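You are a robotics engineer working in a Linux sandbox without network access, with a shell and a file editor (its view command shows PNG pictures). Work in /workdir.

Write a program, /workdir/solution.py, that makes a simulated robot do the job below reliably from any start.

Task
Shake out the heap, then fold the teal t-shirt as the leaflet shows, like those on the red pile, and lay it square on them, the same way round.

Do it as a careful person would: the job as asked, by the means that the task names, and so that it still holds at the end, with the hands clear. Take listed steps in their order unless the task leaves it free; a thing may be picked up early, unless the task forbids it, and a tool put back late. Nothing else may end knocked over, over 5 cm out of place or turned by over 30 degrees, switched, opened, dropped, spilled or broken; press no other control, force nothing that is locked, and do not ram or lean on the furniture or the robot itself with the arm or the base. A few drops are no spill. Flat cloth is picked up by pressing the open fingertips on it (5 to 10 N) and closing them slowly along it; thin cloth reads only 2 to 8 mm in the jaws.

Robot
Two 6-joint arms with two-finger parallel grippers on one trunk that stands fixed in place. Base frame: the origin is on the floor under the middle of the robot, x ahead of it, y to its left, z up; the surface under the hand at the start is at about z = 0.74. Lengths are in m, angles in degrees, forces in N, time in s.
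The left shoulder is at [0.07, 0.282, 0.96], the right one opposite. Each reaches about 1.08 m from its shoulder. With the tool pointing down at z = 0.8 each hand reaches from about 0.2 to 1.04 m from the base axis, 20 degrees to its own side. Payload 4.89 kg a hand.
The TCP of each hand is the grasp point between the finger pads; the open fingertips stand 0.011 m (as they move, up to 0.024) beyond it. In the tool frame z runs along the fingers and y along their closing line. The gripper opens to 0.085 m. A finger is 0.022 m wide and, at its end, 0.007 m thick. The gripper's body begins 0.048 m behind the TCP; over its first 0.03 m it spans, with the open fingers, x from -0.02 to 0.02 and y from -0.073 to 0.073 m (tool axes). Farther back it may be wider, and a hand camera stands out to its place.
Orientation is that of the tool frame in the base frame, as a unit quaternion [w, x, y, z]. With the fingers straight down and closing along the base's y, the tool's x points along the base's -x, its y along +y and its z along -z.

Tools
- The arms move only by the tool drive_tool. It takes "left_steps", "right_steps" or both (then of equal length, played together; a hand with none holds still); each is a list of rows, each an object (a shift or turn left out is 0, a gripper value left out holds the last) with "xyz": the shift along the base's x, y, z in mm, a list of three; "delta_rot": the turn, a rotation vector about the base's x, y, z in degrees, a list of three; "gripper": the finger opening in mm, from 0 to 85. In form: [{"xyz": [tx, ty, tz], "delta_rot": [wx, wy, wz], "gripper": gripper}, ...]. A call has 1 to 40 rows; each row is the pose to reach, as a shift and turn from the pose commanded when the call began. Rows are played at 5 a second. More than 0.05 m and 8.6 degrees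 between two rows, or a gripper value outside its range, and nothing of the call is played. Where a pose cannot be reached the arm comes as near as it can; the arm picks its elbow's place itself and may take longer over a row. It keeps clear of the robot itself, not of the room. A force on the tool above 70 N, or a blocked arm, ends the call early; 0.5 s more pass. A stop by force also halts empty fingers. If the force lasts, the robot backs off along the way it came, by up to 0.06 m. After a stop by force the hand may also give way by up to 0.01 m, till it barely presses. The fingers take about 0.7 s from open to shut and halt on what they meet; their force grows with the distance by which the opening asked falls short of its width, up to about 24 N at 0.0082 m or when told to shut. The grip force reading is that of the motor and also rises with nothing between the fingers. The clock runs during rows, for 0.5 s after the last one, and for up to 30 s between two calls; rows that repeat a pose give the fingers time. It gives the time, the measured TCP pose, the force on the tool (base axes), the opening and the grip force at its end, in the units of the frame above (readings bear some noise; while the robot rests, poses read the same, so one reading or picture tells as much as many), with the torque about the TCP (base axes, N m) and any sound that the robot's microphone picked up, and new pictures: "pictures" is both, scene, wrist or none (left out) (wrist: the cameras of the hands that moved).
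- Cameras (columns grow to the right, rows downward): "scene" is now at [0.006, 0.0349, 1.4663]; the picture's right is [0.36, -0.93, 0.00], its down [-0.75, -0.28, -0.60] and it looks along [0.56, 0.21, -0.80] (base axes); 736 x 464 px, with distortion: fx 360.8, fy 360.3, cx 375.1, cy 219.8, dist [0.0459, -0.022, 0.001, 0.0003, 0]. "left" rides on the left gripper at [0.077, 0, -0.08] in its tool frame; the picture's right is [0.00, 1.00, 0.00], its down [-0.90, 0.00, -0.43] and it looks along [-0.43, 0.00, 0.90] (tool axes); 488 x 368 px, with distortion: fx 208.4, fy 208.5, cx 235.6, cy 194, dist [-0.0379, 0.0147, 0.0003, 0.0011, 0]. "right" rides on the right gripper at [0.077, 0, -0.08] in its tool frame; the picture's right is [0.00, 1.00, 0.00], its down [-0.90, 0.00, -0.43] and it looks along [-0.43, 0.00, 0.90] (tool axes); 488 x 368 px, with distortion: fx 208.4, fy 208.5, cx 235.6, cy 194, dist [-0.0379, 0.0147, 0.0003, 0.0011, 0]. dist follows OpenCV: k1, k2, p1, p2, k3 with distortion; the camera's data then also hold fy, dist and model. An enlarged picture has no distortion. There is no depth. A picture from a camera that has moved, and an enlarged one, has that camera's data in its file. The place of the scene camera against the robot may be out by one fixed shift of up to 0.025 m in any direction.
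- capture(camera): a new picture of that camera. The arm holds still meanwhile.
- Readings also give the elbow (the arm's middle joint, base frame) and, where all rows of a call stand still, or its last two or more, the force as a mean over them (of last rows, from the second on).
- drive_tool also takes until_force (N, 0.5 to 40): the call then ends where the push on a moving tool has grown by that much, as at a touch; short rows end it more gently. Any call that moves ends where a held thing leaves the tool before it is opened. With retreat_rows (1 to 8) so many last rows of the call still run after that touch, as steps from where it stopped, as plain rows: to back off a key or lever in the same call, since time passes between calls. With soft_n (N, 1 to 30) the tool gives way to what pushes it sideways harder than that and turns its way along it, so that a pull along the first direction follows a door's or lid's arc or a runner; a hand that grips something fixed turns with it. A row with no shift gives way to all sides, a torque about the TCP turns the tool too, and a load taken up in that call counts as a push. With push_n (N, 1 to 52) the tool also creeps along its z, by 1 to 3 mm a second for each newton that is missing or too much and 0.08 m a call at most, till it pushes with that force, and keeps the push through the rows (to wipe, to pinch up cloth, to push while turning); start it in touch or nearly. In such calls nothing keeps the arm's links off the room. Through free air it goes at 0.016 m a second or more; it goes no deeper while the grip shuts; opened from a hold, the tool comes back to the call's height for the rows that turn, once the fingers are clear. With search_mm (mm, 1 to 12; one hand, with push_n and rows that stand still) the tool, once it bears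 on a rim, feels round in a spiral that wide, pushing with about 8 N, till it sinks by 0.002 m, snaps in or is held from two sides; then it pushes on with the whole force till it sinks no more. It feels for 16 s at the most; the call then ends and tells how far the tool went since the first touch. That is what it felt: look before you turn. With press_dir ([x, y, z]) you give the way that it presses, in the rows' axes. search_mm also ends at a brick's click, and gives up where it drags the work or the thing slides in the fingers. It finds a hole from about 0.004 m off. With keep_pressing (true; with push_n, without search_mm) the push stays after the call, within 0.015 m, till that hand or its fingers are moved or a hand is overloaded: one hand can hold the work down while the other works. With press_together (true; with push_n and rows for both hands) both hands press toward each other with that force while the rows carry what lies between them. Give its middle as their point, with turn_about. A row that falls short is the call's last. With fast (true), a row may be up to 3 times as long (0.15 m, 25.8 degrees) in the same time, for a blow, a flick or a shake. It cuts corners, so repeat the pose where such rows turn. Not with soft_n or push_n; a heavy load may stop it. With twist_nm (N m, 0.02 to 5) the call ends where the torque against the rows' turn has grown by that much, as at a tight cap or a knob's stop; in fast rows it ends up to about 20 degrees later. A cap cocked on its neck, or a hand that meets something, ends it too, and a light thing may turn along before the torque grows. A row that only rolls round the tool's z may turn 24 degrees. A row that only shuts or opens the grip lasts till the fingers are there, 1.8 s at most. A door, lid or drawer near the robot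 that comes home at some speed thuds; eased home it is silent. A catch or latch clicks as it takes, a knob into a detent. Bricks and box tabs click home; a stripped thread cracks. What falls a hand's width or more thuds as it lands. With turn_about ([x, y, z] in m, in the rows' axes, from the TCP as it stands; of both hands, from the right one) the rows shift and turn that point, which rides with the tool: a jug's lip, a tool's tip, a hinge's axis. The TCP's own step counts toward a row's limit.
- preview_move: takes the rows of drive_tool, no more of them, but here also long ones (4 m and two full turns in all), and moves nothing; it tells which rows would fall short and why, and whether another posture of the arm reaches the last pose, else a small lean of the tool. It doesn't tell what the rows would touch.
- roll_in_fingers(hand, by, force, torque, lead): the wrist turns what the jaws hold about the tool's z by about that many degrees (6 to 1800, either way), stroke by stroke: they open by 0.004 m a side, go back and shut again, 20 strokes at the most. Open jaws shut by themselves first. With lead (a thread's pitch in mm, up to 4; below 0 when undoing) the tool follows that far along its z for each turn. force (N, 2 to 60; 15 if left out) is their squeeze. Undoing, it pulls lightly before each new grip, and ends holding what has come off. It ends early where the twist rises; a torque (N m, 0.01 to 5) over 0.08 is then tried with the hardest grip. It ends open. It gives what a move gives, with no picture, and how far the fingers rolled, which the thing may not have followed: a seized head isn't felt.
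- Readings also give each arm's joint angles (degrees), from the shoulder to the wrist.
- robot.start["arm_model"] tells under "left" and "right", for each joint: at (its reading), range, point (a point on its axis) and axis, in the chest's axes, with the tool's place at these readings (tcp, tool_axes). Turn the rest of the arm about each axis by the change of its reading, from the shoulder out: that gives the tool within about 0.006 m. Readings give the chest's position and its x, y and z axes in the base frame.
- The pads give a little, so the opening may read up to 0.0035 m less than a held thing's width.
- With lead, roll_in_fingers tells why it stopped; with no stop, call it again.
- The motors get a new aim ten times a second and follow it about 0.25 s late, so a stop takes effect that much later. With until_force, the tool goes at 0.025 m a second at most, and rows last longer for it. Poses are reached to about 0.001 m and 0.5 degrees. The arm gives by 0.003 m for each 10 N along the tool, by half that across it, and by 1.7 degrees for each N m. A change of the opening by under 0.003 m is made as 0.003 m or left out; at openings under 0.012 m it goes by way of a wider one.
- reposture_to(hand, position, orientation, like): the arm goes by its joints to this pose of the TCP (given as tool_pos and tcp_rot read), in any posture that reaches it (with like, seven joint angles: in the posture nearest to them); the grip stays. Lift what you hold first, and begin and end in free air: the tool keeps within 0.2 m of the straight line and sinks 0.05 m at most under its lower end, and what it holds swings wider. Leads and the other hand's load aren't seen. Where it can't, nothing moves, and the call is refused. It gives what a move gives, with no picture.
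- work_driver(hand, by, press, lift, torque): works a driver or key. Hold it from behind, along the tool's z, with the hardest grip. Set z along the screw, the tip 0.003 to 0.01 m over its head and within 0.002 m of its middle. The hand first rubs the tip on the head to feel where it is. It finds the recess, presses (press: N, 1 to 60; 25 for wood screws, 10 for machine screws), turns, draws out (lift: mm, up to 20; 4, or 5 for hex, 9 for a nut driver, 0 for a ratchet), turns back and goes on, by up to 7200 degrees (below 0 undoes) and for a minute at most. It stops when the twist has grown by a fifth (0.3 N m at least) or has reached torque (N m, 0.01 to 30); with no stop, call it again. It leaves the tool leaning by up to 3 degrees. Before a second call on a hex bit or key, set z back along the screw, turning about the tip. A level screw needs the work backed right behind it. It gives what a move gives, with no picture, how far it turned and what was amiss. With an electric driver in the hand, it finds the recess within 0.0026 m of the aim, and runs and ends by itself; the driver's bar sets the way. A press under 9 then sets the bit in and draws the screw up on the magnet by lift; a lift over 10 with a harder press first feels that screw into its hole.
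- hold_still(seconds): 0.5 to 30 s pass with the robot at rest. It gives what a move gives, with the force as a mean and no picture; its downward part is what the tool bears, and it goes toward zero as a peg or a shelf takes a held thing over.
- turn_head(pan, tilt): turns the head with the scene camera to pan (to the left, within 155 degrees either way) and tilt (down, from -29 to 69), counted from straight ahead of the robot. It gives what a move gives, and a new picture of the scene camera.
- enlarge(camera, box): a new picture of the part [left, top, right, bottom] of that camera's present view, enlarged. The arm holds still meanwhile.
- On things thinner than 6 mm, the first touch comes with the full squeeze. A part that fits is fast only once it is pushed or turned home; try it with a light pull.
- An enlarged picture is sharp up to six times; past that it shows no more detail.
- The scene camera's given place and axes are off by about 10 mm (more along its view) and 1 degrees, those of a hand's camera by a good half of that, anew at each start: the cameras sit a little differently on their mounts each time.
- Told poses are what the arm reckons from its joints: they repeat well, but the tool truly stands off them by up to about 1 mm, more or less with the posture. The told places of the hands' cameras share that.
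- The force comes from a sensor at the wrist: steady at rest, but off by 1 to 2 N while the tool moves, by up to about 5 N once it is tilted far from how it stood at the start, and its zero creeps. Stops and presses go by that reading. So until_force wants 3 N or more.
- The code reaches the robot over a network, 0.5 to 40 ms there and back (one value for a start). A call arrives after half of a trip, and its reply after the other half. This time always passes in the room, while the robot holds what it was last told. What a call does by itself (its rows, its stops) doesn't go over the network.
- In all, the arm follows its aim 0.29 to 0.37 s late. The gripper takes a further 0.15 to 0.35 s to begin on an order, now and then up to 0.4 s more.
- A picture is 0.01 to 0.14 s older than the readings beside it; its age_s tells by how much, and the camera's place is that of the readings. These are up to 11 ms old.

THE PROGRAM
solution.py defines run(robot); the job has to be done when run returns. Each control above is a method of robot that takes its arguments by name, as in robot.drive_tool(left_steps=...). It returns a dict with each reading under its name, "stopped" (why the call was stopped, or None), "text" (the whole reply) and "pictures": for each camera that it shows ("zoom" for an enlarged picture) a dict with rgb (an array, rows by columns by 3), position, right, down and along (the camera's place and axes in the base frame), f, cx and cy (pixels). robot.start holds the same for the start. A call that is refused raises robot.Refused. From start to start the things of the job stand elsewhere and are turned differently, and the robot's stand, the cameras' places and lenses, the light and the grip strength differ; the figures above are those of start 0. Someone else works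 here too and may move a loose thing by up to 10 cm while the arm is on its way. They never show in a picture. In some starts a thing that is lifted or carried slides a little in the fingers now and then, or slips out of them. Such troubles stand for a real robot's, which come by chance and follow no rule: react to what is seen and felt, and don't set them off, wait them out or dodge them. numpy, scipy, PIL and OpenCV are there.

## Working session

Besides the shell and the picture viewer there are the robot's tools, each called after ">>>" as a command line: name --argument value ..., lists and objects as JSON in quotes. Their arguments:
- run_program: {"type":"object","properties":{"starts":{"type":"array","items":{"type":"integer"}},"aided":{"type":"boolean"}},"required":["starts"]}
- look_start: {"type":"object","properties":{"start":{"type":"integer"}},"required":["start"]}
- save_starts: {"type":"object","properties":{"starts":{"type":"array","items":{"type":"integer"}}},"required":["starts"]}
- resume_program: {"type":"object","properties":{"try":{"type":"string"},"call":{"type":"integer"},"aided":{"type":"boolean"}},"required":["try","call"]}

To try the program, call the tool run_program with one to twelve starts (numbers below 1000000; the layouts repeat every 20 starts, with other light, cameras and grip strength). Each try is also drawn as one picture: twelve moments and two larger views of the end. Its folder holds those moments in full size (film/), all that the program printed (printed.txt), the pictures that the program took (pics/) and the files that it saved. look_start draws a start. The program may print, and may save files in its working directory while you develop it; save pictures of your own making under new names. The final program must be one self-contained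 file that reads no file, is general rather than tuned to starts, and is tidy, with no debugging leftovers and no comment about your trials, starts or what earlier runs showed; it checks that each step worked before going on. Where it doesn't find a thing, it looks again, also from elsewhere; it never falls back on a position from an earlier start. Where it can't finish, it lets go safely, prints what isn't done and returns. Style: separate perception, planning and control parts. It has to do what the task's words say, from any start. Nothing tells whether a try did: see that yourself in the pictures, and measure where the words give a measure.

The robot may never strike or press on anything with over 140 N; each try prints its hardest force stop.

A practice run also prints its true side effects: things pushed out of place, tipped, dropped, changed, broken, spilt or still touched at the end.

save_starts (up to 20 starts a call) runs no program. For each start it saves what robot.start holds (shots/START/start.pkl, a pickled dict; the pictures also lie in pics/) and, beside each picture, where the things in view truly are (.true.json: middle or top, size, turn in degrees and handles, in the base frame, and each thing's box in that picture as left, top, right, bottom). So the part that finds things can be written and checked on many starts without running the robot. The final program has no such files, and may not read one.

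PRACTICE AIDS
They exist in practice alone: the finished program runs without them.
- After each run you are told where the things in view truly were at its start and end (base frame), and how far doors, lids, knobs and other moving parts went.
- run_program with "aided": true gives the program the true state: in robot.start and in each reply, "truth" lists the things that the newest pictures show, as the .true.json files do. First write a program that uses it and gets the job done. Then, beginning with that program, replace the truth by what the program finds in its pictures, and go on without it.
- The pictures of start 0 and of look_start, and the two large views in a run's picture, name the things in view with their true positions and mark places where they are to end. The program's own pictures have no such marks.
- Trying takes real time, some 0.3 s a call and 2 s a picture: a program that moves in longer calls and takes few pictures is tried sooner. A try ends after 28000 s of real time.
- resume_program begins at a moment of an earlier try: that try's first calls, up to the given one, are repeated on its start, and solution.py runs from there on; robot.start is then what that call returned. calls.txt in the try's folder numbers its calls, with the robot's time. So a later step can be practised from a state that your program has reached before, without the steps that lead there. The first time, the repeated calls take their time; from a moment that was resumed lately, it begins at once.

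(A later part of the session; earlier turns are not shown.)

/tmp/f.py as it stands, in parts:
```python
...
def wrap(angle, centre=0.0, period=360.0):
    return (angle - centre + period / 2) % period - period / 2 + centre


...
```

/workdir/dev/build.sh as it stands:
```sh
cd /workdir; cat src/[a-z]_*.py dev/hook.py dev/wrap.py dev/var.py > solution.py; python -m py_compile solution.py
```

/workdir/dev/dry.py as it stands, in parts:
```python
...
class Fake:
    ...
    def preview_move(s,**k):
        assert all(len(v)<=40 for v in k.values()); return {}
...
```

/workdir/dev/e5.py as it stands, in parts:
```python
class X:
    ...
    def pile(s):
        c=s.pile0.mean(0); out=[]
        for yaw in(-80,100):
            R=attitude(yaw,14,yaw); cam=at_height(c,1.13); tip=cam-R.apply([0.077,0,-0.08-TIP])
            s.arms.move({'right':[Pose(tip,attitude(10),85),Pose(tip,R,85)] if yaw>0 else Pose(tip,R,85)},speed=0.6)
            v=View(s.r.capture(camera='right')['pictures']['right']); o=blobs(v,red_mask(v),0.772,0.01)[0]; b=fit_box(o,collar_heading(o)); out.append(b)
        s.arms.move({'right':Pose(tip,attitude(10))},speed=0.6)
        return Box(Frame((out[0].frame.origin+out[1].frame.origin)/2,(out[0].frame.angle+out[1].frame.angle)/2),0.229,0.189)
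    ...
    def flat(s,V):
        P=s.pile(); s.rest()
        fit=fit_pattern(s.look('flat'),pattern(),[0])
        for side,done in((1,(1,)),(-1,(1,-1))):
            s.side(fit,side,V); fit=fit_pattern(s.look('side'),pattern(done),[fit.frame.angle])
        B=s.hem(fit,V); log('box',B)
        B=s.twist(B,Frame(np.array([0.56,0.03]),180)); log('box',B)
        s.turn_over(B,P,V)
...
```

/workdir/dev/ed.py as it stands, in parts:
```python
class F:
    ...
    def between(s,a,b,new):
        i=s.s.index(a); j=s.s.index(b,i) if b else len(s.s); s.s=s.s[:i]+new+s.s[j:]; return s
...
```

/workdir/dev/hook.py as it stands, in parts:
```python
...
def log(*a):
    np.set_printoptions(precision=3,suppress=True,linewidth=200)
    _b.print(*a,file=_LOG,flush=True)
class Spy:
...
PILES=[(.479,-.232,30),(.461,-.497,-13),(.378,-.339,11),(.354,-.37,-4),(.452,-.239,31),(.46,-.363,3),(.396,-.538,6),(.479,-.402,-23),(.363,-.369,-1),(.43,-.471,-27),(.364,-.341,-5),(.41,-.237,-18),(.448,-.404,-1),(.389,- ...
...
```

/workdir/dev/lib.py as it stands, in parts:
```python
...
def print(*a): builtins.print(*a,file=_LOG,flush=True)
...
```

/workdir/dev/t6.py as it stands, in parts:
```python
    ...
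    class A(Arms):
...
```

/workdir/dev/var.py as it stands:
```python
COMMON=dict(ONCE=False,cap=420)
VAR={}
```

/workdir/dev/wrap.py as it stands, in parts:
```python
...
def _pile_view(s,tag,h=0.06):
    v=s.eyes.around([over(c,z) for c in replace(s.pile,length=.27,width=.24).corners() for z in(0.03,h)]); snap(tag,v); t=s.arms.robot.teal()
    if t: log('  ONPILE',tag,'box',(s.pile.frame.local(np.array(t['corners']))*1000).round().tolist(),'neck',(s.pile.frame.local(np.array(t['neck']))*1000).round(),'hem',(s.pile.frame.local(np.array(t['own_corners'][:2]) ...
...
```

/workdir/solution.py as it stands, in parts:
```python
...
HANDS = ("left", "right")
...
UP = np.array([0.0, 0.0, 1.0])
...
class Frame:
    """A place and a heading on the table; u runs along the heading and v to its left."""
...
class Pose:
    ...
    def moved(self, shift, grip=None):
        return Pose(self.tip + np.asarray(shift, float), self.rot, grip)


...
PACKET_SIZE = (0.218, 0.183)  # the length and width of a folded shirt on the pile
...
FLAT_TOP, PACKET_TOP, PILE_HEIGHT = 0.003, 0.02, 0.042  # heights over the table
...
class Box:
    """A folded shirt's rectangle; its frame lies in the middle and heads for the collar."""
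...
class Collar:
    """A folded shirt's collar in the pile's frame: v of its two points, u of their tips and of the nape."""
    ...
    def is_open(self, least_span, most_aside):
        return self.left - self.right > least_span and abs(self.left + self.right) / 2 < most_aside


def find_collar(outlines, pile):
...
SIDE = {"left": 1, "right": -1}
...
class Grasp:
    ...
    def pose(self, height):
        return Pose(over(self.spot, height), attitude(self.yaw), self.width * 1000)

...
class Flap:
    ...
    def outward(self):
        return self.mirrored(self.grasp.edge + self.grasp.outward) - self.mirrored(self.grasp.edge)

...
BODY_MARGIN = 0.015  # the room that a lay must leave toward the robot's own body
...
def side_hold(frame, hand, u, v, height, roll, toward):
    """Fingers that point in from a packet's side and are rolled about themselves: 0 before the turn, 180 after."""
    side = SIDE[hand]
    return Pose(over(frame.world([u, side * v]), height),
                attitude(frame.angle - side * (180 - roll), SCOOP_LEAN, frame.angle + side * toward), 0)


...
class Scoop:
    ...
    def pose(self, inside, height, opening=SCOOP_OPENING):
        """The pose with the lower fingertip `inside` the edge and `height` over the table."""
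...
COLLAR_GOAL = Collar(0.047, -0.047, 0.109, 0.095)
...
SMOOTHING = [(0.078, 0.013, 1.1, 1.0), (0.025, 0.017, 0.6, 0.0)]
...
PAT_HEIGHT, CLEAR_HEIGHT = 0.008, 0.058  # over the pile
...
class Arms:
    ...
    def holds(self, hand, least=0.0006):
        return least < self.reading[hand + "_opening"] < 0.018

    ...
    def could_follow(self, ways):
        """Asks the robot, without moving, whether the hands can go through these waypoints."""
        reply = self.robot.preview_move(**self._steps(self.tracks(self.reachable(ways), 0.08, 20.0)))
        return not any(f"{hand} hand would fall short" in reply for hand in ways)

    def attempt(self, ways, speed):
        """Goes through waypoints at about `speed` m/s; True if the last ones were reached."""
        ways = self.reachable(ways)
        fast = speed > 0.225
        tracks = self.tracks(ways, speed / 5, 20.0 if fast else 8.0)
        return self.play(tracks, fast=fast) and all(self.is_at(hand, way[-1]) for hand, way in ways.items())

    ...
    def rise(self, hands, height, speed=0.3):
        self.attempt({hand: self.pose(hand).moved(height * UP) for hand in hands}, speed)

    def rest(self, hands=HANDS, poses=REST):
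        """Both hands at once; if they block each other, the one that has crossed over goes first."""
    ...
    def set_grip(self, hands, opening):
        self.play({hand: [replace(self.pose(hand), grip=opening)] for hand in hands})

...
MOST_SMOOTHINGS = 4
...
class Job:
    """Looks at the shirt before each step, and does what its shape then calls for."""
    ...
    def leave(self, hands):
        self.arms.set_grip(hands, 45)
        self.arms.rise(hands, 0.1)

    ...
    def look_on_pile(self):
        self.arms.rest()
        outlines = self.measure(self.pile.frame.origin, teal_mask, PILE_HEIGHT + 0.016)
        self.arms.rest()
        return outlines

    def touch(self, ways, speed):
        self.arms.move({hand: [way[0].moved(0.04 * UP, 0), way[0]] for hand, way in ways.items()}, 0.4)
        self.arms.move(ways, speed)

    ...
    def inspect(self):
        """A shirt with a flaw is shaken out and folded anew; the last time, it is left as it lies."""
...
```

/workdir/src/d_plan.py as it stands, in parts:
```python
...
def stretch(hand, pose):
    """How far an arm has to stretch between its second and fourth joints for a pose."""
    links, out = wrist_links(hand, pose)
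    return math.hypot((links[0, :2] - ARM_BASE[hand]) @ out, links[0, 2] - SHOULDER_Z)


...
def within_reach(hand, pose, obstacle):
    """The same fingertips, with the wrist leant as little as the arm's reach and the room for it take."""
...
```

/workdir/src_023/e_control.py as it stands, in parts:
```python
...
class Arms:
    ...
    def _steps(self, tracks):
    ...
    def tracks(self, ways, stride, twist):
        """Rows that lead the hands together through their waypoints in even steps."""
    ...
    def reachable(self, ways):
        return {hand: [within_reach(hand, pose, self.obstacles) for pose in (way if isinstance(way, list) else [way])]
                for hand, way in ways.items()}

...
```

View /workdir/v/a.png

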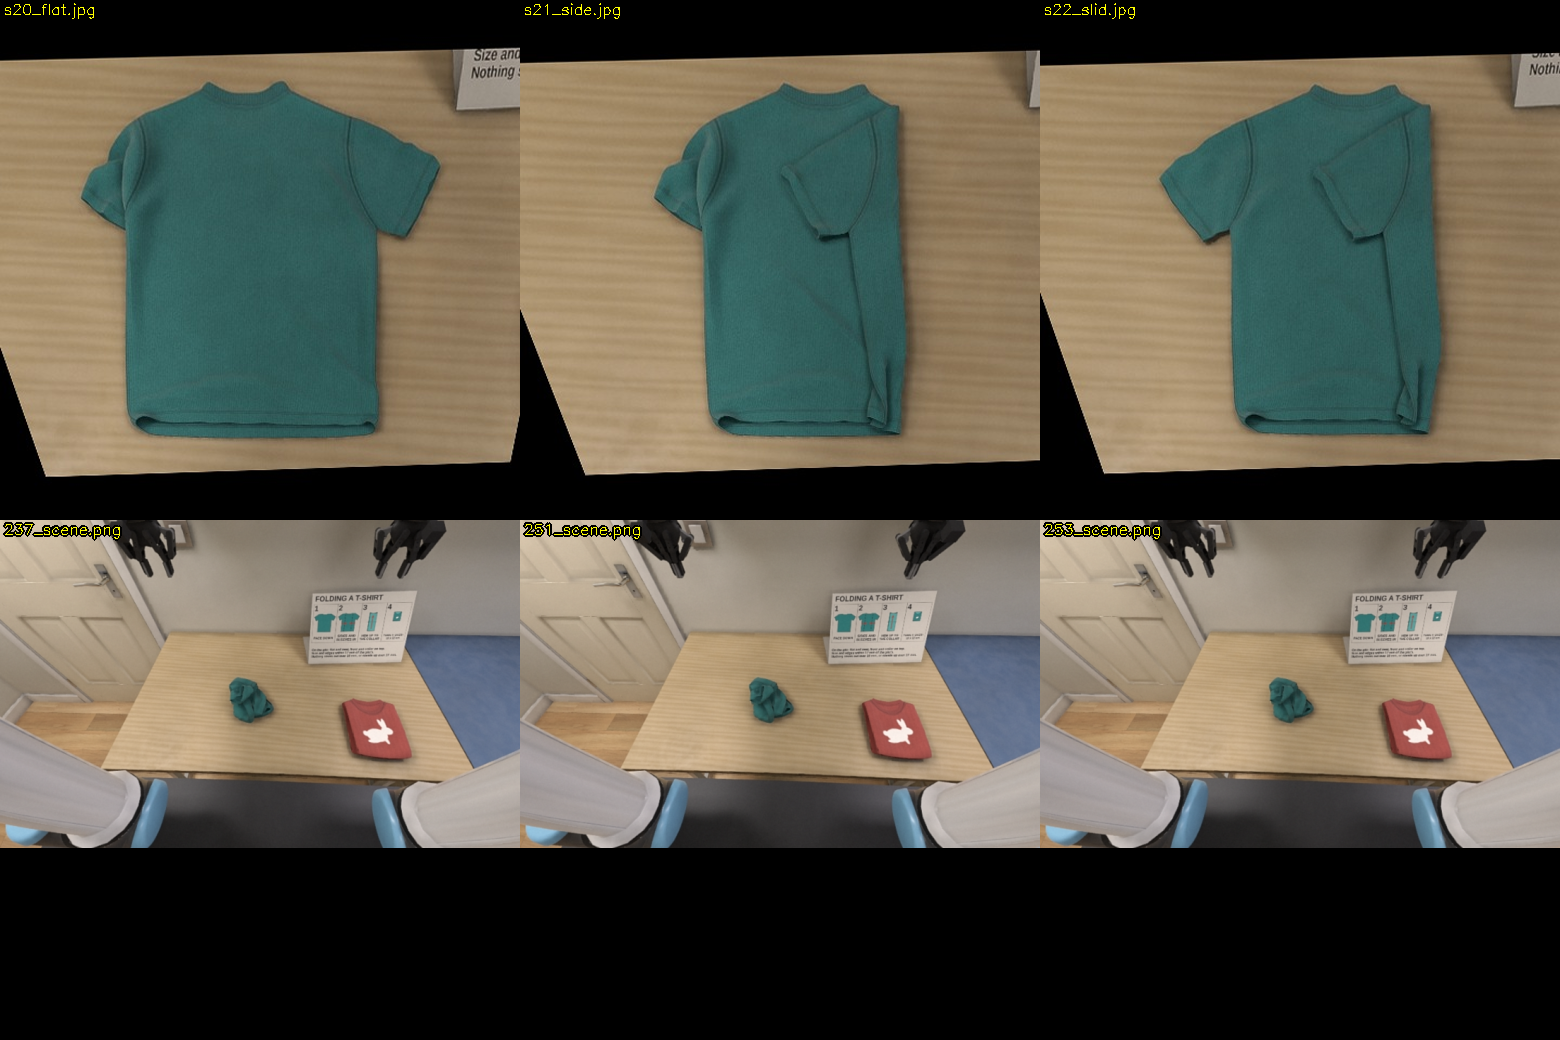

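```bash
cd /workdir; cp -r src src_028; python - <<'E'
import sys; sys.path.insert(0,'dev'); from ed import F
with F('d') as f:
    f.sub('BODY_MARGIN = 0.015  # the room that a lay must leave toward the robot\'s own body','BODY_MARGIN = 0.02  # the room that work on the pile must leave toward the robot\'s own body')
    f.between('PAT_SPOTS = [',None,'''PAT_HEIGHT, CLEAR_HEIGHT = 0.008, 0.058  # over the pile
# Where the wrists lean, from the pile's heading, and how far back the patting goes; the best first.
TOUCH_LEANS, PAT_REARS = (90, 75, 60, 45), (-0.09, -0.07, -0.04)


def touch_way(pile, hand, toward, places, height):
    """Shut fingers come down on the first of some (u, v) on the hand's side, go along them and rise."""
    steps = [(places[0], CLEAR_HEIGHT), *((place, height) for place in places for _ in range(2)),
             (places[-1], CLEAR_HEIGHT)]
    return [side_hold(pile.frame, hand, u, v, PILE_HEIGHT + rise, 90 + toward, toward) for (u, v), rise in steps]


def needs_smoothing(collar):
    return not collar.is_open(0.083, 0.008) or collar.front < COLLAR_GOAL.front - 0.007


def smoothing_ways(pile, collar, toward):
    """Fingertips on the shoulders, then on the chest, draw the collar's points to their places."""
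    ahead = np.clip(COLLAR_GOAL.front - collar.front, 0.0, 0.012)
    ways = {hand: [] for hand in HANDS}
    for hand, side in SIDE.items():
        point, goal = side * getattr(collar, hand), side * getattr(COLLAR_GOAL, hand)
        v, aside = np.clip(point + 0.015, 0.04, 0.07), np.clip(goal - point, -0.025, 0.025)
        for u, height, sideways, onward in SMOOTHING:
            ways[hand] += touch_way(pile, hand, toward, [(u, v), (u + onward * ahead, v + sideways * aside)], height)
    return ways


def patting_ways(pile, rear, toward):
    """Presses the rolls out of the folds, from the middle outward."""
    spots = [(u, v) for v in (0.025, 0.07) for u in np.linspace(rear, 0.06, 4)] + [(0.09, 0.045)]
    return {hand: [pose for spot in spots for pose in touch_way(pile, hand, toward, [spot], PAT_HEIGHT)]
            for hand in HANDS}
''')
with F('c') as f: f.s=f.s.rstrip('\n')+'\n'
with F('f') as f:
    f.between('    def touch(self, ways, speed):','    def inspect(self):','''    def touch(self, choices, speed):
        """Goes the first of some ways on which the arms keep clear of each other and of the body."""
        for ways in choices:
            approach = {hand: [way[0].moved(0.04 * UP, 0), way[0]] for hand, way in ways.items()}
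            nearer = {hand: [pose.moved([-BODY_MARGIN, 0, 0]) for pose in approach[hand] + way[1::2]]
                      for hand, way in ways.items()}
            if self.arms.could_follow(nearer):
                return self.arms.attempt(approach, 0.4) and self.arms.attempt(ways, speed)
        return False

    def tidy(self):
        """Spreads the gathered front until the collar lies open in its place, then pats the shirt flat."""
        for _ in range(MOST_SMOOTHINGS):
            collar = find_collar(self.look_on_pile(), self.pile)
            choices = [smoothing_ways(self.pile, collar, toward) for toward in TOUCH_LEANS]
            if not needs_smoothing(collar) or not self.touch(choices, 0.12):
                break
        self.arms.rest()
        self.touch([patting_ways(self.pile, rear, toward) for rear in PAT_REARS for toward in TOUCH_LEANS], 0.22)

''')
    f.sub('''        """The shirt's outline as it lies now, seen with the given hands out of the way."""
''','''        """The shirt's outline as it lies now, seen with the given hands empty and out of the way."""
        if caught := [hand for hand in hands if self.arms.holds(hand)]:
            self.leave(caught)
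''')
E
cat > dev/p2.py <<'E'
def run(robot):
    robot=Spy(robot); job=Job(robot); A=job.arms; A.rest(); A.set_grip(HANDS,0)
    def ok(ways):
        ap={h:[w[0].moved(0.04*UP,0),w[0]] for h,w in ways.items()}
        return A.could_follow({h:[p.moved([-BODY_MARGIN,0,0]) for p in ap[h]+w[1::2]] for h,w in ways.items()})
    for k,(x,y,a) in enumerate(PILES+[(.33,-.35,0),(.35,-.27,-20),(.35,-.5,20),(.6,-.5,0)]):
        P=Box(Frame(np.array([x,y]),a),*PACKET_SIZE)
        sm=[t for t in TOUCH_LEANS if ok(smoothing_ways(P,Collar(.02,-.02,.1,.08),t))]
        pt={r:[t for t in TOUCH_LEANS if ok(patting_ways(P,r,t))] for r in PAT_REARS}
        log('RESULT',k,(x,y,a),sm,pt); print(k,(x,y,a),sm,pt)
E
cat src/[a-z]_*.py dev/hook.py dev/p2.py > solution.py; python -m py_compile solution.py; awk 'length>120' src/*.py
```

```text
(no output)
```

>>> run_program --starts '[3]'

```text
start 3: the program crashed; ended at 17 s after 373 calls; force stops 0; side effects: none; picture: runs/029_start3/film.png
truly, at the start (base frame, m): teal t-shirt middle [0.46, 0.047, 0.742], its own corners (two of the hem, then the upper outer ends) [[0.23, -0.121, 0.742], [0.227, 0.212, 0.742], [0.573, 0.3, 0.743], [0.577, -0.205, 0.743]], the middle of its top edge [0.663, 0.048, 0.742], 100% lying open; t-shirt leaflet middle [0.771, -0.389, 0.873], turned -95.0 degrees; folded red t-shirt middle [0.354, -0.37, 0.771], turned -94.0 degrees; folded red t-shirt middle [0.364, -0.371, 0.75], turned -96.0 degrees
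truly, at the end (base frame, m): teal t-shirt middle [0.46, 0.047, 0.742], its own corners (two of the hem, then the upper outer ends) [[0.23, -0.121, 0.742], [0.227, 0.212, 0.742], [0.573, 0.3, 0.743], [0.577, -0.205, 0.743]], the middle of its top edge [0.663, 0.048, 0.742], 100% lying open
, 60, 45]}
11 (0.41, -0.237, -18) [90, 75, 60, 45] {-0.09: [60, 45], -0.07: [60, 45], -0.04: [75, 60, 45]}
12 (0.448, -0.404, -1) [90, 75, 60, 45] {-0.09: [90, 75, 60, 45], -0.07: [90, 75, 60, 45], -0.04: [90, 75, 60, 45]}
13 (0.389, -0.342, 20) [90, 75, 60, 45] {-0.09: [60, 45], -0.07: [60, 45], -0.04: [75, 60, 45]}
14 (0.538, -0.348, 17) [90, 75, 60, 45] {-0.09: [90, 75, 60, 45], -0.07: [90, 75, 60, 45], -0.04: [90, 75, 60, 45]}
15 (0.411, -0.362, -9) [90, 75, 60, 45] {-0.09: [75, 60, 45], -0.07: [90, 75, 60, 45], -0.04: [90, 75, 60, 45]}
16 (0.453, -0.395, 25) [90, 75, 60, 45] {-0.09: [60, 45], -0.07: [75, 60, 45], -0.04: [90, 75, 60, 45]}
17 (0.56, -0.374, 30) [90, 75, 60, 45] {-0.09: [90, 75, 60, 45], -0.07: [90, 75, 60, 45], -0.04: [90, 75, 60, 45]}
18 (0.365, -0.373, -16) [90, 75, 60, 45] {-0.09: [45], -0.07: [60, 45], -0.04: [75, 60, 45]}
19 (0.401, -0.394, -4) [90, 75, 60, 45] {-0.09: [90, 75, 60, 45], -0.07: [90, 75, 60, 45], -0.04: [90, 75, 60, 45]}
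20 (0.33, -0.35, 0) [90, 75, 60, 45] {-0.09: [], -0.07: [60, 45], -0.04: [75, 60, 45]}
21 (0.35, -0.27, -20) [75, 60, 45] {-0.09: [], -0.07: [45], -0.04: [45]}
22 (0.35, -0.5, 20) [60, 45] {-0.09: [], -0.07: [], -0.04: []}
Traceback (most recent call last):
  File "solution.py", line 1814, in run
    sm=[t for t in TOUCH_LEANS if ok(smoothing_ways(P,Collar(.02,-.02,.1,.08),t))]
                                  ~~^^^^^^^^^^^^^^^^^^^^^^^^^^^^^^^^^^^^^^^^^^^^^
  File "solution.py", line 1811, in ok
    return A.could_follow({h:[p.moved([-BODY_MARGIN,0,0]) for p in ap[h]+w[1::2]] for h,w in ways.items()})
           ~~~~~~~~~~~~~~^^^^^^^^^^^^^^^^^^^^^^^^^^^^^^^^^^^^^^^^^^^^^^^^^^^^^^^^^^^^^^^^^^^^^^^^^^^^^^^^^^
  File "solution.py", line 1207, in could_follow
    reply = self.robot.preview_move(**self._steps(self.tracks(self.reachable(ways), 0.08, 20.0)))
                                                              ~~~~~~~~~~~~~~^^^^^^
  File "solution.py", line 1202, in reachable
    return {hand: [within_reach(hand, pose, self.obstacles) for pose in (way if isinstance(way, list) else [way])]
                   ~~~~~~~~~~~~^^^^^^^^^^^^^^^^^^^^^^^^^^^^
  File "solution.py", line 690, in within_reach
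    raise Spoiled("a place was out of reach")
<run_path>.Spoiled: a place was out of reach
```

```bash
cd /workdir; grep RESULT runs/029_start3/log.txt; grep -c preview runs/029_start3/log.txt; grep preview runs/029_start3/log.txt | grep -v 'every row' | sed 's/.*preview//' | sed -E 's/[0-9.]+/N/g' | sort | uniq -c | sort -rn | head
```

```text
RESULT 0 (0.479, -0.232, 30) [90, 75, 60, 45] {-0.09: [90, 75, 60, 45], -0.07: [90, 75, 60, 45], -0.04: [90, 75, 60, 45]}
RESULT 1 (0.461, -0.497, -13) [90, 75, 60, 45] {-0.09: [90, 75, 60, 45], -0.07: [90, 75, 60, 45], -0.04: [90, 75, 60, 45]}
RESULT 2 (0.378, -0.339, 11) [90, 75, 60, 45] {-0.09: [75, 60, 45], -0.07: [75, 60, 45], -0.04: [90, 75, 60, 45]}
RESULT 3 (0.354, -0.37, -4) [90, 75, 60, 45] {-0.09: [60, 45], -0.07: [75, 60, 45], -0.04: [90, 75, 60, 45]}
RESULT 4 (0.452, -0.239, 31) [90, 75, 60, 45] {-0.09: [90, 75, 60, 45], -0.07: [90, 75, 60, 45], -0.04: [90, 75, 60, 45]}
RESULT 5 (0.46, -0.363, 3) [90, 75, 60, 45] {-0.09: [90, 75, 60, 45], -0.07: [90, 75, 60, 45], -0.04: [90, 75, 60, 45]}
RESULT 6 (0.396, -0.538, 6) [90, 75, 60, 45] {-0.09: [45], -0.07: [45], -0.04: [60, 45]}
RESULT 7 (0.479, -0.402, -23) [90, 75, 60, 45] {-0.09: [90, 75, 60, 45], -0.07: [90, 75, 60, 45], -0.04: [90, 75, 60, 45]}
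RESULT 8 (0.363, -0.369, -1) [90, 75, 60, 45] {-0.09: [60, 45], -0.07: [75, 60, 45], -0.04: [90, 75, 60, 45]}
RESULT 9 (0.43, -0.471, -27) [90, 75, 60, 45] {-0.09: [75, 60, 45], -0.07: [90, 75, 60, 45], -0.04: [90, 75, 60, 45]}
RESULT 10 (0.364, -0.341, -5) [90, 75, 60, 45] {-0.09: [60, 45], -0.07: [75, 60, 45], -0.04: [75, 60, 45]}
RESULT 11 (0.41, -0.237, -18) [90, 75, 60, 45] {-0.09: [60, 45], -0.07: [60, 45], -0.04: [75, 60, 45]}
RESULT 12 (0.448, -0.404, -1) [90, 75, 60, 45] {-0.09: [90, 75, 60, 45], -0.07: [90, 75, 60, 45], -0.04: [90, 75, 60, 45]}
RESULT 13 (0.389, -0.342, 20) [90, 75, 60, 45] {-0.09: [60, 45], -0.07: [60, 45], -0.04: [75, 60, 45]}
RESULT 14 (0.538, -0.348, 17) [90, 75, 60, 45] {-0.09: [90, 75, 60, 45], -0.07: [90, 75, 60, 45], -0.04: [90, 75, 60, 45]}
RESULT 15 (0.411, -0.362, -9) [90, 75, 60, 45] {-0.09: [75, 60, 45], -0.07: [90, 75, 60, 45], -0.04: [90, 75, 60, 45]}
RESULT 16 (0.453, -0.395, 25) [90, 75, 60, 45] {-0.09: [60, 45], -0.07: [75, 60, 45], -0.04: [90, 75, 60, 45]}
RESULT 17 (0.56, -0.374, 30) [90, 75, 60, 45] {-0.09: [90, 75, 60, 45], -0.07: [90, 75, 60, 45], -0.04: [90, 75, 60, 45]}
RESULT 18 (0.365, -0.373, -16) [90, 75, 60, 45] {-0.09: [45], -0.07: [60, 45], -0.04: [75, 60, 45]}
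RESULT 19 (0.401, -0.394, -4) [90, 75, 60, 45] {-0.09: [90, 75, 60, 45], -0.07: [90, 75, 60, 45], -0.04: [90, 75, 60, 45]}
RESULT 20 (0.33, -0.35, 0) [90, 75, 60, 45] {-0.09: [], -0.07: [60, 45], -0.04: [75, 60, 45]}
RESULT 21 (0.35, -0.27, -20) [75, 60, 45] {-0.09: [], -0.07: [45], -0.04: [45]}
RESULT 22 (0.35, -0.5, 20) [60, 45] {-0.09: [], -0.07: [], -0.04: []}
371
      8  left hand would fall short: row N (row N: the arm would meet the other arm; short by N m and N degrees; another posture of the arm reaches the last pose)
      5  right hand would fall short: row N, N, N, N (row N: the arm would meet the robot's body; short by N m and N degrees; another posture of the arm reaches the last pose)
      4  right hand would fall short: row N, N, N, N, N, N, N, N (row N: the arm would meet the robot's body; short by N m and N degrees; another posture of the arm reaches the last pose)
      4  right hand would fall short: row N, N, N, N, N (row N: the arm would meet the robot's body; short by N m and N degrees; another posture of the arm reaches the last pose)
      4  left hand would fall short: row N, N, N, N, N, N, N, N, N (row N: the arm would meet the other arm; short by N m and N degrees; another posture of the arm reaches the last pose) | right hand would fall short: row N, N, N (row N: the arm would meet the other arm; short by N m and N degrees; another posture of the arm reaches the last pose)
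      3  right hand would fall short: row N, N, N, N, N, N, N, N, N, N, N, N, N, N, N, N, N, N, N, N, N, N (row N: the arm would meet the robot's body; short by N m and N degrees; another posture of the arm reaches the last pose)
      3  left hand would fall short: row N, N, N, N (row N: the arm would meet the other arm; short by N m and N degrees; another posture of the arm reaches the last pose) | right hand would fall short: row N, N (row N: the arm would meet the other arm; short by N m and N degrees; another posture of the arm reaches the last pose)
      3  left hand would fall short: row N (row N: the arm would meet the other arm; short by N m and N degrees; another posture of the arm reaches the last pose) | right hand would fall short: row N, N (row N: the arm would meet the robot's body; short by N m and N degrees; another posture of the arm reaches the last pose)
      2  right hand would fall short: row N, N, N, N, N, N, N, N, N, N, N, N (row N: the arm would meet the robot's body; short by N m and N degrees; another posture of the arm reaches the last pose)
      2  right hand would fall short: row N, N, N, N, N, N, N, N, N, N, N (row N: the arm would meet the robot's body; short by N m and N degrees; another posture of the arm reaches the last pose)
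```

```bash
cd /workdir; cat > dev/t18.py <<'E'
import sys,glob,numpy as np
exec(''.join(open(f).read() for f in sorted(glob.glob('src/[a-d]_*.py'))))
exec(open('dev/hook.py').read().split('PILES=')[1].split('\n')[0].join(['PILES=','']))
T={0:90,1:90,2:75,3:60,4:90,5:90,6:45,7:90,8:60,9:75,10:60,11:60,12:90,13:60,14:90,15:75,16:60,17:90,18:45,19:90}
for k,(x,y,a) in enumerate(PILES):
    P=Box(Frame(np.array([x,y]),a),*PACKET_SIZE); w=patting_ways(P,-.09,T[k]); s=smoothing_ways(P,Collar(.02,-.02,.1,.08),90)
    ex=lambda ws:max(np.degrees((within_reach('left',p,np.zeros((0,3))).rot*p.rot.inv()).magnitude()) for p in ws['left'])
    print(k,'stretch %.3f %.3f'%(max(stretch('left',p) for p in w['left']),max(stretch('left',p) for p in s['left'])),'extra lean %.0f %.0f'%(ex(w),ex(s)))
E
python dev/t18.py
```

```text
0 stretch 0.472 0.459 extra lean 0 0
1 stretch 0.786 0.780 extra lean 0 0
2 stretch 0.553 0.527 extra lean 0 0
3 stretch 0.654 0.582 extra lean 0 0
4 stretch 0.468 0.446 extra lean 0 0
5 stretch 0.621 0.617 extra lean 0 0
6 stretch 0.818 0.725 extra lean 6 0
7 stretch 0.759 0.750 extra lean 0 0
8 stretch 0.645 0.577 extra lean 0 0
9 stretch 0.847 0.790 extra lean 18 0
10 stretch 0.645 0.565 extra lean 0 0
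11 stretch 0.688 0.558 extra lean 0 0
12 stretch 0.660 0.656 extra lean 0 0
13 stretch 0.561 0.516 extra lean 0 0
14 stretch 0.625 0.617 extra lean 0 0
15 stretch 0.664 0.624 extra lean 0 0
16 stretch 0.629 0.587 extra lean 0 0
17 stretch 0.637 0.624 extra lean 0 0
18 stretch 0.799 0.630 extra lean 0 0
19 stretch 0.633 0.629 extra lean 0 0
```

```bash
cd /workdir; python - <<'E'
import sys; sys.path.insert(0,'dev'); from ed import F
with F('d') as f:
    f.between('def patting_ways(',None,'''def patting_ways(pile, rear, toward):
    """Presses the rolls out of the folds, from the middle outward; `toward` holds for the pats nearest the robot."""
    ways = {hand: [] for hand in HANDS}
    spots = [(u, v) for v in (0.025, 0.07) for u in np.linspace(rear, 0.06, 4)] + [(0.09, 0.045)]
    for hand, (u, v) in itertools.product(HANDS, spots):
        ways[hand] += touch_way(pile, hand, np.interp(u, (-0.04, 0.06), (toward, 90)), [(u, v)], PAT_HEIGHT)
    return ways
''')
with F('e') as f:
    f.between('        reply = self.robot.preview_move(','        return not any','''        try:
            reply = self.robot.preview_move(**self._steps(self.tracks(self.reachable(ways), 0.08, 20.0)))
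        except self.robot.Refused:
            return False
''')
with F('/workdir/dev/wrap.py') as f:
    f.between('_pw=patting_ways;','_fl=flaws','''_touch=Job.touch
def _touch2(s,choices,speed):
    if speed>0.2: _pile_view(s,'smoothed')
    n=s.arms.robot.n; r=_touch(s,choices,speed); log('  TOUCH',speed,r,'calls',s.arms.robot.n-n); return r
Job.touch=_touch2
''')
E
python dev/t18.py | awk '$7+$8>0 || $3>0.78'; grep -n "fall short" -r src; python - <<'E'
import re
print(open('/workdir/src/e_control.py').read().split('def could_follow')[1][:600])
E
```

```text
1 stretch 0.786 0.780 extra lean 0 0
9 stretch 0.799 0.790 extra lean 0 0
src/e_control.py:76:        return not any(f"{hand} hand would fall short" in reply for hand in ways)
(self, ways):
        """Asks the robot, without moving, whether the hands can go through these waypoints."""
        try:
            reply = self.robot.preview_move(**self._steps(self.tracks(self.reachable(ways), 0.08, 20.0)))
        except self.robot.Refused:
            return False
        return not any(f"{hand} hand would fall short" in reply for hand in ways)

    def attempt(self, ways, speed):
        """Goes through waypoints at about `speed` m/s; True if the last ones were reached."""
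        ways = self.reachable(ways)
        fast = speed > 0.225
        tracks = self.tracks(way
```

```bash
cd /workdir; python - <<'E'
import sys; sys.path.insert(0,'dev'); from ed import F
with F('e') as f:
    f.sub('''return not any(f"{hand} hand would fall short" in reply for hand in ways)''','''return "would fall short" not in reply["text"]''')
E
echo 'COMMON=dict(ONCE=False,cap=480)
VAR={}' > dev/var.py; sh dev/build.sh; python - <<'E'
import re,glob
s=''.join(open(f).read() for f in sorted(glob.glob('/workdir/src/[a-z]_*.py')))
print([m.group(0).count('\n') for m in re.finditer(r'\n+# -{20,}',s)])
E
cat dev/dry2.py | head -40
```

```text
[3, 3, 3, 3, 3, 3, 3, 3, 3, 3]
# dry run over the 20 true layouts: how near the hand cameras and wrists come to the leaflet
import sys,glob,json,re,traceback
src=open('dev/dry.py').read()
exec(src[:src.index('_wr=within_reach')].replace("if c<0.062: print('  close'","cam=P+p+(q*R).apply(HAND_CAMERA); g=np.linalg.norm(j.scene.leaflet_face-cam,axis=1).min(); NEAR.append((g,h,(P+p).round(2).tolist(),[f.name for f in traceback.extract_stack()][-6:-2]))\n                if c<0.062: print('  close'"))
_wr=within_reach
def within_reach(h,p,o):
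    r=_wr(h,p,o); a=np.degrees((r.rot*p.rot.inv()).magnitude())
    if a>3 and p.tip[2]<0.752: print('    leant',h,round(a),p.tip.round(2),'gap %.3f stretch %.3f'%(clearance(h,p,o),stretch(h,p)),[f.name for f in traceback.extract_stack()][-7:-3])
    return r
TABLES={}
for f in glob.glob('runs/0[12]*_start*/log.txt'):
    m=re.search(r'near=np.float64\(([\d.]+)\), far=np.float64\(([\d.]+)\), left=np.float64\(([\d.]+)',open(f).read())
    if m: TABLES.setdefault(int(f.split('start')[1].split('/')[0])%20,[]).append([float(x) for x in m.groups()])
for k in range(20):
  d={t['name']:t for t in reversed(json.load(open(sorted(glob.glob(f'shots/{k}/pics/*scene*.true.json'))[0]))['things'])}
  if 't-shirt leaflet' not in d or k not in TABLES: print(k,'skip',k in TABLES); continue
  L,Pi,Te=d['t-shirt leaflet'],d['folded red t-shirt'],d['teal t-shirt']; table=Table(*np.median(TABLES[k],0)); near=table.near; pa=Pi['yaw']+90
  for flip in ((0,1) if Te['lies_open']<.5 else ('flat',)):
    NEAR=[]; r=Fake(); j=Job(r); j.eyes.wide=r.pic; j.view=View(r.pic); P=Box(Frame(np.array(Pi['centre'][:2]),pa),.229,.189)
    j.scene=Scene(table,resample(Box(Frame(np.array(L['centre'][:2]),L['yaw']+90),.193,.42).corners(),0.01),resample(P.corners())); j.arms.obstacles=j.scene.obstacles
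    y=spread_line(j.scene); print('case',k,flip,'y %.3f'%y)
    if flip=='flat':
        h0=np.mean(Te['own_corners'][:2],0)[:2]; F=Frame(h0,azimuth(np.array(Te['neck'][:2])-h0)); rt=-1; seq=[]; shares=[0,0.1]
    else:
        F=Frame(np.array([hem_line(j.scene,1 if flip else -1)+(0.04 if flip else -0.025),y]),180*flip); rt=1 if flip else -1; shares=[0.0 if flip else 0.02,0,0.1]
        heap=resample(np.array([[near+.12,.2],[near+.12,.38],[near+.33,.38],[near+.33,.2]])); tr=resample(np.array([[near+.24,.35],[near+.14,0.1],[near+.24,-.06],[near+.34,0.1]]))
        seq=[heap,tr,tr,resample(np.array([[.36,y+.24],[.36,y-.24],[.68,y-.12],[.62,y+.12]])),resample(np.array([[.68,y+.166],[.68,y-.166],[.45,y-.166],[.36,y-.25],[.36,y+.25],[.45,y+.166]]))]
    fit=fit_pattern(poly(F,[rt]),[rt],[F.angle]); fit.tucked=[] if flip=='flat' else [-rt]; sh=folding_shift(fit,j.scene); F2=Frame(F.origin+(0 if sh is None else sh),F.angle)
    B=Box(Frame(F2.world([.33,0]),F.angle),.225,.188); T=Box(turning_place(j.scene),.225,.188)
    seq+=[poly(F),poly(F2,[rt]),poly(F2,[1,-1]),resample(B.corners())]+([] if is_placed(B,j.scene) else [resample(T.corners())])+[resample(T.corners())]
    def look(height=0,hands=HANDS): j.arms.rest(hands); return seq.pop(0)
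    def measure(spot,mask,h):
        for yaw in(-80,100): pose=viewing_pose(spot,yaw); j.arms.move({"right": [replace(pose, rot=attitude(10)), pose] if yaw > 0 else pose}, 0.6)
        return [resample(P.corners())]*2
    j.look=look; j.measure=measure; j.survey=lambda:None; collar_heading=lambda o:pa; find_hem_corner=lambda v,o:None; crease_share=lambda v,b:0; blobs=lambda *a:[]; collar_points=lambda o,f:COLLAR_POINTS; hanging_depth=lambda *a:.15
    print_share=lambda v:shares.pop(0)
    try:
        while not j.done: j.step()
    except Exception as e: print('   FAIL',repr(e))
    seen=set()
```

>>> run_program --starts '[203,206,208,210,213,216,202,209,211,218,215,207]' --aided true

```text
start 203: the program ran to its end; ended at 183 s after 115 calls; force stops 0; side effects: none; picture: runs/030_start203/film.png
truly, at the start (base frame, m): teal t-shirt middle [0.46, 0.047, 0.742], its own corners (two of the hem, then the upper outer ends) [[0.23, -0.121, 0.742], [0.227, 0.212, 0.742], [0.573, 0.3, 0.743], [0.577, -0.205, 0.743]], the middle of its top edge [0.663, 0.048, 0.742], 100% lying open; folded red t-shirt middle [0.354, -0.37, 0.771], turned -94.0 degrees; t-shirt leaflet middle [0.771, -0.389, 0.873], turned -95.0 degrees; folded red t-shirt middle [0.364, -0.371, 0.75], turned -96.0 degrees
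truly, at the end (base frame, m): teal t-shirt middle [0.343, -0.369, 0.792], its own corners (two of the hem, then the upper outer ends) [[0.435, -0.346, 0.791], [0.43, -0.414, 0.787], [0.365, -0.315, 0.791], [0.361, -0.421, 0.799]], the middle of its top edge [0.453, -0.376, 0.783], 28% lying open

start 206: the program ran to its end; ended at 198 s after 122 calls; force stops 0; side effects: none; picture: runs/030_start206/film.png
truly, at the start (base frame, m): teal t-shirt middle [0.458, -0.068, 0.742], its own corners (two of the hem, then the upper outer ends) [[0.225, -0.232, 0.742], [0.229, 0.101, 0.742], [0.576, 0.183, 0.743], [0.57, -0.322, 0.743]], the middle of its top edge [0.661, -0.071, 0.742], 100% lying open; t-shirt leaflet middle [0.783, -0.426, 0.873], turned -85.0 degrees; folded red t-shirt middle [0.396, -0.538, 0.771], turned -84.0 degrees; folded red t-shirt middle [0.408, -0.529, 0.75], turned -87.0 degrees
truly, at the end (base frame, m): teal t-shirt middle [0.381, -0.535, 0.792], its own corners (two of the hem, then the upper outer ends) [[0.474, -0.492, 0.791], [0.483, -0.562, 0.793], [0.394, -0.472, 0.792], [0.409, -0.59, 0.798]], the middle of its top edge [0.492, -0.525, 0.802], 27% lying open
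truly, parts that move: door lever turns from 0 (shut) to 40 (open) degrees: -0 at the start, -0 to -0 on the way, -0 at the end

start 208: the program ran to its end; ended at 170 s after 109 calls; force stops 0; side effects: none; picture: runs/030_start208/film.png
truly, at the start (base frame, m): teal t-shirt middle [0.434, 0.023, 0.742], its own corners (two of the hem, then the upper outer ends) [[0.204, -0.145, 0.742], [0.201, 0.188, 0.742], [0.547, 0.276, 0.743], [0.551, -0.229, 0.743]], the middle of its top edge [0.637, 0.024, 0.742], 100% lying open; t-shirt leaflet middle [0.78, -0.375, 0.873], turned -87.0 degrees; folded red t-shirt middle [0.363, -0.369, 0.771], turned -91.0 degrees; folded red t-shirt middle [0.373, -0.367, 0.75], turned -94.0 degrees
truly, at the end (base frame, m): teal t-shirt middle [0.349, -0.377, 0.792], its own corners (two of the hem, then the upper outer ends) [[0.437, -0.343, 0.791], [0.449, -0.429, 0.787], [0.376, -0.325, 0.791], [0.376, -0.427, 0.795]], the middle of its top edge [0.463, -0.376, 0.785], 29% lying open

start 210: the program ran to its end; ended at 186 s after 116 calls; force stops 0; side effects: none; picture: runs/030_start210/film.png
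truly, at the start (base frame, m): teal t-shirt middle [0.459, 0.037, 0.742], its own corners (two of the hem, then the upper outer ends) [[0.228, -0.13, 0.742], [0.227, 0.203, 0.742], [0.573, 0.29, 0.743], [0.575, -0.215, 0.743]], the middle of its top edge [0.662, 0.038, 0.742], 100% lying open; t-shirt leaflet middle [0.768, -0.398, 0.873], turned -89.0 degrees; folded red t-shirt middle [0.364, -0.341, 0.771], turned -95.0 degrees; folded red t-shirt middle [0.374, -0.343, 0.75], turned -98.0 degrees
truly, at the end (base frame, m): teal t-shirt middle [0.347, -0.338, 0.792], its own corners (two of the hem, then the upper outer ends) [[0.441, -0.312, 0.79], [0.432, -0.368, 0.791], [0.365, -0.291, 0.792], [0.35, -0.392, 0.796]], the middle of its top edge [0.458, -0.348, 0.796], 27% lying open

start 213: the program ran to its end; ended at 233 s after 133 calls; force stops 0; side effects: none; picture: runs/030_start213/film.png
truly, at the start (base frame, m): teal t-shirt middle [0.461, 0.057, 0.742], its own corners (two of the hem, then the upper outer ends) [[0.23, -0.111, 0.742], [0.229, 0.222, 0.742], [0.575, 0.31, 0.743], [0.577, -0.195, 0.743]], the middle of its top edge [0.664, 0.058, 0.742], 100% lying open; t-shirt leaflet middle [0.797, -0.307, 0.873], turned -89.0 degrees; folded red t-shirt middle [0.389, -0.342, 0.771], turned -70.0 degrees; folded red t-shirt middle [0.397, -0.332, 0.75], turned -73.0 degrees
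truly, at the end (base frame, m): teal t-shirt middle [0.374, -0.343, 0.791], its own corners (two of the hem, then the upper outer ends) [[0.444, -0.268, 0.79], [0.474, -0.342, 0.79], [0.363, -0.304, 0.794], [0.405, -0.385, 0.796]], the middle of its top edge [0.472, -0.312, 0.783], 29% lying open

start 216: the program ran to its end; ended at 176 s after 111 calls; force stops 0; side effects: none; picture: runs/030_start216/film.png
truly, at the start (base frame, m): teal t-shirt middle [0.462, 0.057, 0.742], its own corners (two of the hem, then the upper outer ends) [[0.229, -0.107, 0.742], [0.232, 0.226, 0.742], [0.58, 0.308, 0.743], [0.574, -0.197, 0.743]], the middle of its top edge [0.665, 0.055, 0.742], 100% lying open; folded red t-shirt middle [0.453, -0.395, 0.771], turned -65.0 degrees; folded red t-shirt middle [0.46, -0.389, 0.75], turned -68.0 degrees; t-shirt leaflet middle [0.757, -0.397, 0.873], turned -94.0 degrees
truly, at the end (base frame, m): teal t-shirt middle [0.447, -0.401, 0.791], its own corners (two of the hem, then the upper outer ends) [[0.515, -0.325, 0.791], [0.56, -0.405, 0.786], [0.45, -0.342, 0.792], [0.487, -0.439, 0.796]], the middle of its top edge [0.55, -0.355, 0.783], 29% lying open

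start 202: the program ran to its end; ended at 481 s after 276 calls; force stops 0; side effects: shirt is still touched; picture: runs/030_start202/film.png
truly, at the start (base frame, m): teal t-shirt middle [0.411, 0.269, 0.772], its own corners (two of the hem, then the upper outer ends) [[0.332, 0.265, 0.741], [0.404, 0.274, 0.741], [0.46, 0.171, 0.741], [0.356, 0.346, 0.741]], the middle of its top edge [0.495, 0.247, 0.745], 20% lying open; t-shirt leaflet middle [0.726, -0.397, 0.873], turned -93.0 degrees; folded red t-shirt middle [0.378, -0.339, 0.771], turned -79.0 degrees; folded red t-shirt middle [0.389, -0.327, 0.75], turned -82.0 degrees
truly, at the end (base frame, m): teal t-shirt middle [0.507, 0.066, 1.035], its own corners (two of the hem, then the upper outer ends) [[0.519, -0.076, 1.226], [0.511, 0.223, 1.243], [0.512, 0.234, 0.901], [0.537, -0.073, 0.902]], the middle of its top edge [0.508, 0.063, 0.836], 12% lying open

start 209: the program ran to its end; ended at 481 s after 273 calls; force stops 0; side effects: none; picture: runs/030_start209/film.png
truly, at the start (base frame, m): teal t-shirt middle [0.455, 0.201, 0.772], its own corners (two of the hem, then the upper outer ends) [[0.534, 0.206, 0.741], [0.462, 0.197, 0.741], [0.405, 0.299, 0.741], [0.51, 0.124, 0.741]], the middle of its top edge [0.371, 0.223, 0.745], 20% lying open; t-shirt leaflet middle [0.756, -0.418, 0.873], turned -74.0 degrees; folded red t-shirt middle [0.431, -0.47, 0.771], turned -117.0 degrees; folded red t-shirt middle [0.439, -0.467, 0.75], turned -120.0 degrees
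truly, at the end (base frame, m): teal t-shirt middle [0.506, 0.02, 0.745], its own corners (two of the hem, then the upper outer ends) [[0.734, 0.152, 0.743], [0.722, -0.049, 0.759], [0.403, 0.048, 0.752], [0.412, 0.212, 0.741]], the middle of its top edge [0.307, -0.005, 0.742], 77% lying open

start 211: the program ran to its end; ended at 298 s after 181 calls; force stops 0; side effects: none; picture: runs/030_start211/film.png
truly, at the start (base frame, m): teal t-shirt middle [0.411, 0.319, 0.772], its own corners (two of the hem, then the upper outer ends) [[0.332, 0.315, 0.741], [0.404, 0.324, 0.741], [0.46, 0.221, 0.741], [0.356, 0.396, 0.741]], the middle of its top edge [0.495, 0.297, 0.745], 20% lying open; t-shirt leaflet middle [0.731, -0.302, 0.873], turned -81.0 degrees; folded red t-shirt middle [0.409, -0.237, 0.771], turned -108.0 degrees; folded red t-shirt middle [0.419, -0.235, 0.75], turned -110.0 degrees
truly, at the end (base frame, m): teal t-shirt middle [0.392, -0.24, 0.793], its own corners (two of the hem, then the upper outer ends) [[0.475, -0.245, 0.786], [0.451, -0.301, 0.791], [0.436, -0.195, 0.797], [0.392, -0.314, 0.796]], the middle of its top edge [0.503, -0.279, 0.783], 28% lying open; t-shirt leaflet middle [0.731, -0.302, 0.873], turned -81.0 degrees

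start 218: the program ran to its end; ended at 481 s after 292 calls; force stops 0; side effects: shirt is still touched; picture: runs/030_start218/film.png
truly, at the start (base frame, m): teal t-shirt middle [0.405, 0.251, 0.772], its own corners (two of the hem, then the upper outer ends) [[0.484, 0.255, 0.741], [0.412, 0.246, 0.741], [0.356, 0.349, 0.741], [0.46, 0.174, 0.741]], the middle of its top edge [0.321, 0.273, 0.745], 20% lying open; t-shirt leaflet middle [0.783, -0.376, 0.873], turned -89.0 degrees; folded red t-shirt middle [0.365, -0.373, 0.771], turned -106.0 degrees; folded red t-shirt middle [0.374, -0.372, 0.75], turned -109.0 degrees
truly, at the end (base frame, m): teal t-shirt middle [0.54, 0.079, 1.05], its own corners (two of the hem, then the upper outer ends) [[0.52, 0.23, 0.847], [0.53, -0.072, 0.854], [0.558, -0.15, 1.136], [0.562, 0.306, 1.144]], the middle of its top edge [0.576, 0.079, 1.051], 20% lying open

start 215: the program ran to its end; ended at 299 s after 174 calls; force stops 0; side effects: none; picture: runs/030_start215/film.png
truly, at the start (base frame, m): teal t-shirt middle [0.405, 0.301, 0.772], its own corners (two of the hem, then the upper outer ends) [[0.484, 0.305, 0.741], [0.412, 0.296, 0.741], [0.356, 0.399, 0.741], [0.46, 0.224, 0.741]], the middle of its top edge [0.321, 0.323, 0.745], 20% lying open; t-shirt leaflet middle [0.749, -0.272, 0.873], turned -88.0 degrees; folded red t-shirt middle [0.411, -0.362, 0.771], turned -99.0 degrees; folded red t-shirt middle [0.421, -0.365, 0.75], turned -102.0 degrees
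truly, at the end (base frame, m): teal t-shirt middle [0.397, -0.355, 0.792], its own corners (two of the hem, then the upper outer ends) [[0.48, -0.332, 0.791], [0.465, -0.419, 0.788], [0.439, -0.316, 0.799], [0.413, -0.425, 0.795]], the middle of its top edge [0.513, -0.382, 0.783], 29% lying open; t-shirt leaflet middle [0.749, -0.272, 0.873], turned -88.0 degrees

start 207: the program ran to its end; ended at 384 s after 229 calls; force stops 0; side effects: none; picture: runs/030_start207/film.png
truly, at the start (base frame, m): teal t-shirt middle [0.505, 0.151, 0.772], its own corners (two of the hem, then the upper outer ends) [[0.584, 0.156, 0.741], [0.512, 0.147, 0.741], [0.456, 0.249, 0.741], [0.56, 0.074, 0.741]], the middle of its top edge [0.421, 0.173, 0.745], 20% lying open; folded red t-shirt middle [0.479, -0.402, 0.771], turned -113.0 degrees; t-shirt leaflet middle [0.761, -0.515, 0.873], turned -93.0 degrees; folded red t-shirt middle [0.488, -0.397, 0.75], turned -116.0 degrees
truly, at the end (base frame, m): teal t-shirt middle [0.474, -0.396, 0.792], its own corners (two of the hem, then the upper outer ends) [[0.571, -0.39, 0.789], [0.512, -0.488, 0.795], [0.52, -0.37, 0.794], [0.484, -0.452, 0.795]], the middle of its top edge [0.581, -0.444, 0.783], 30% lying open
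```

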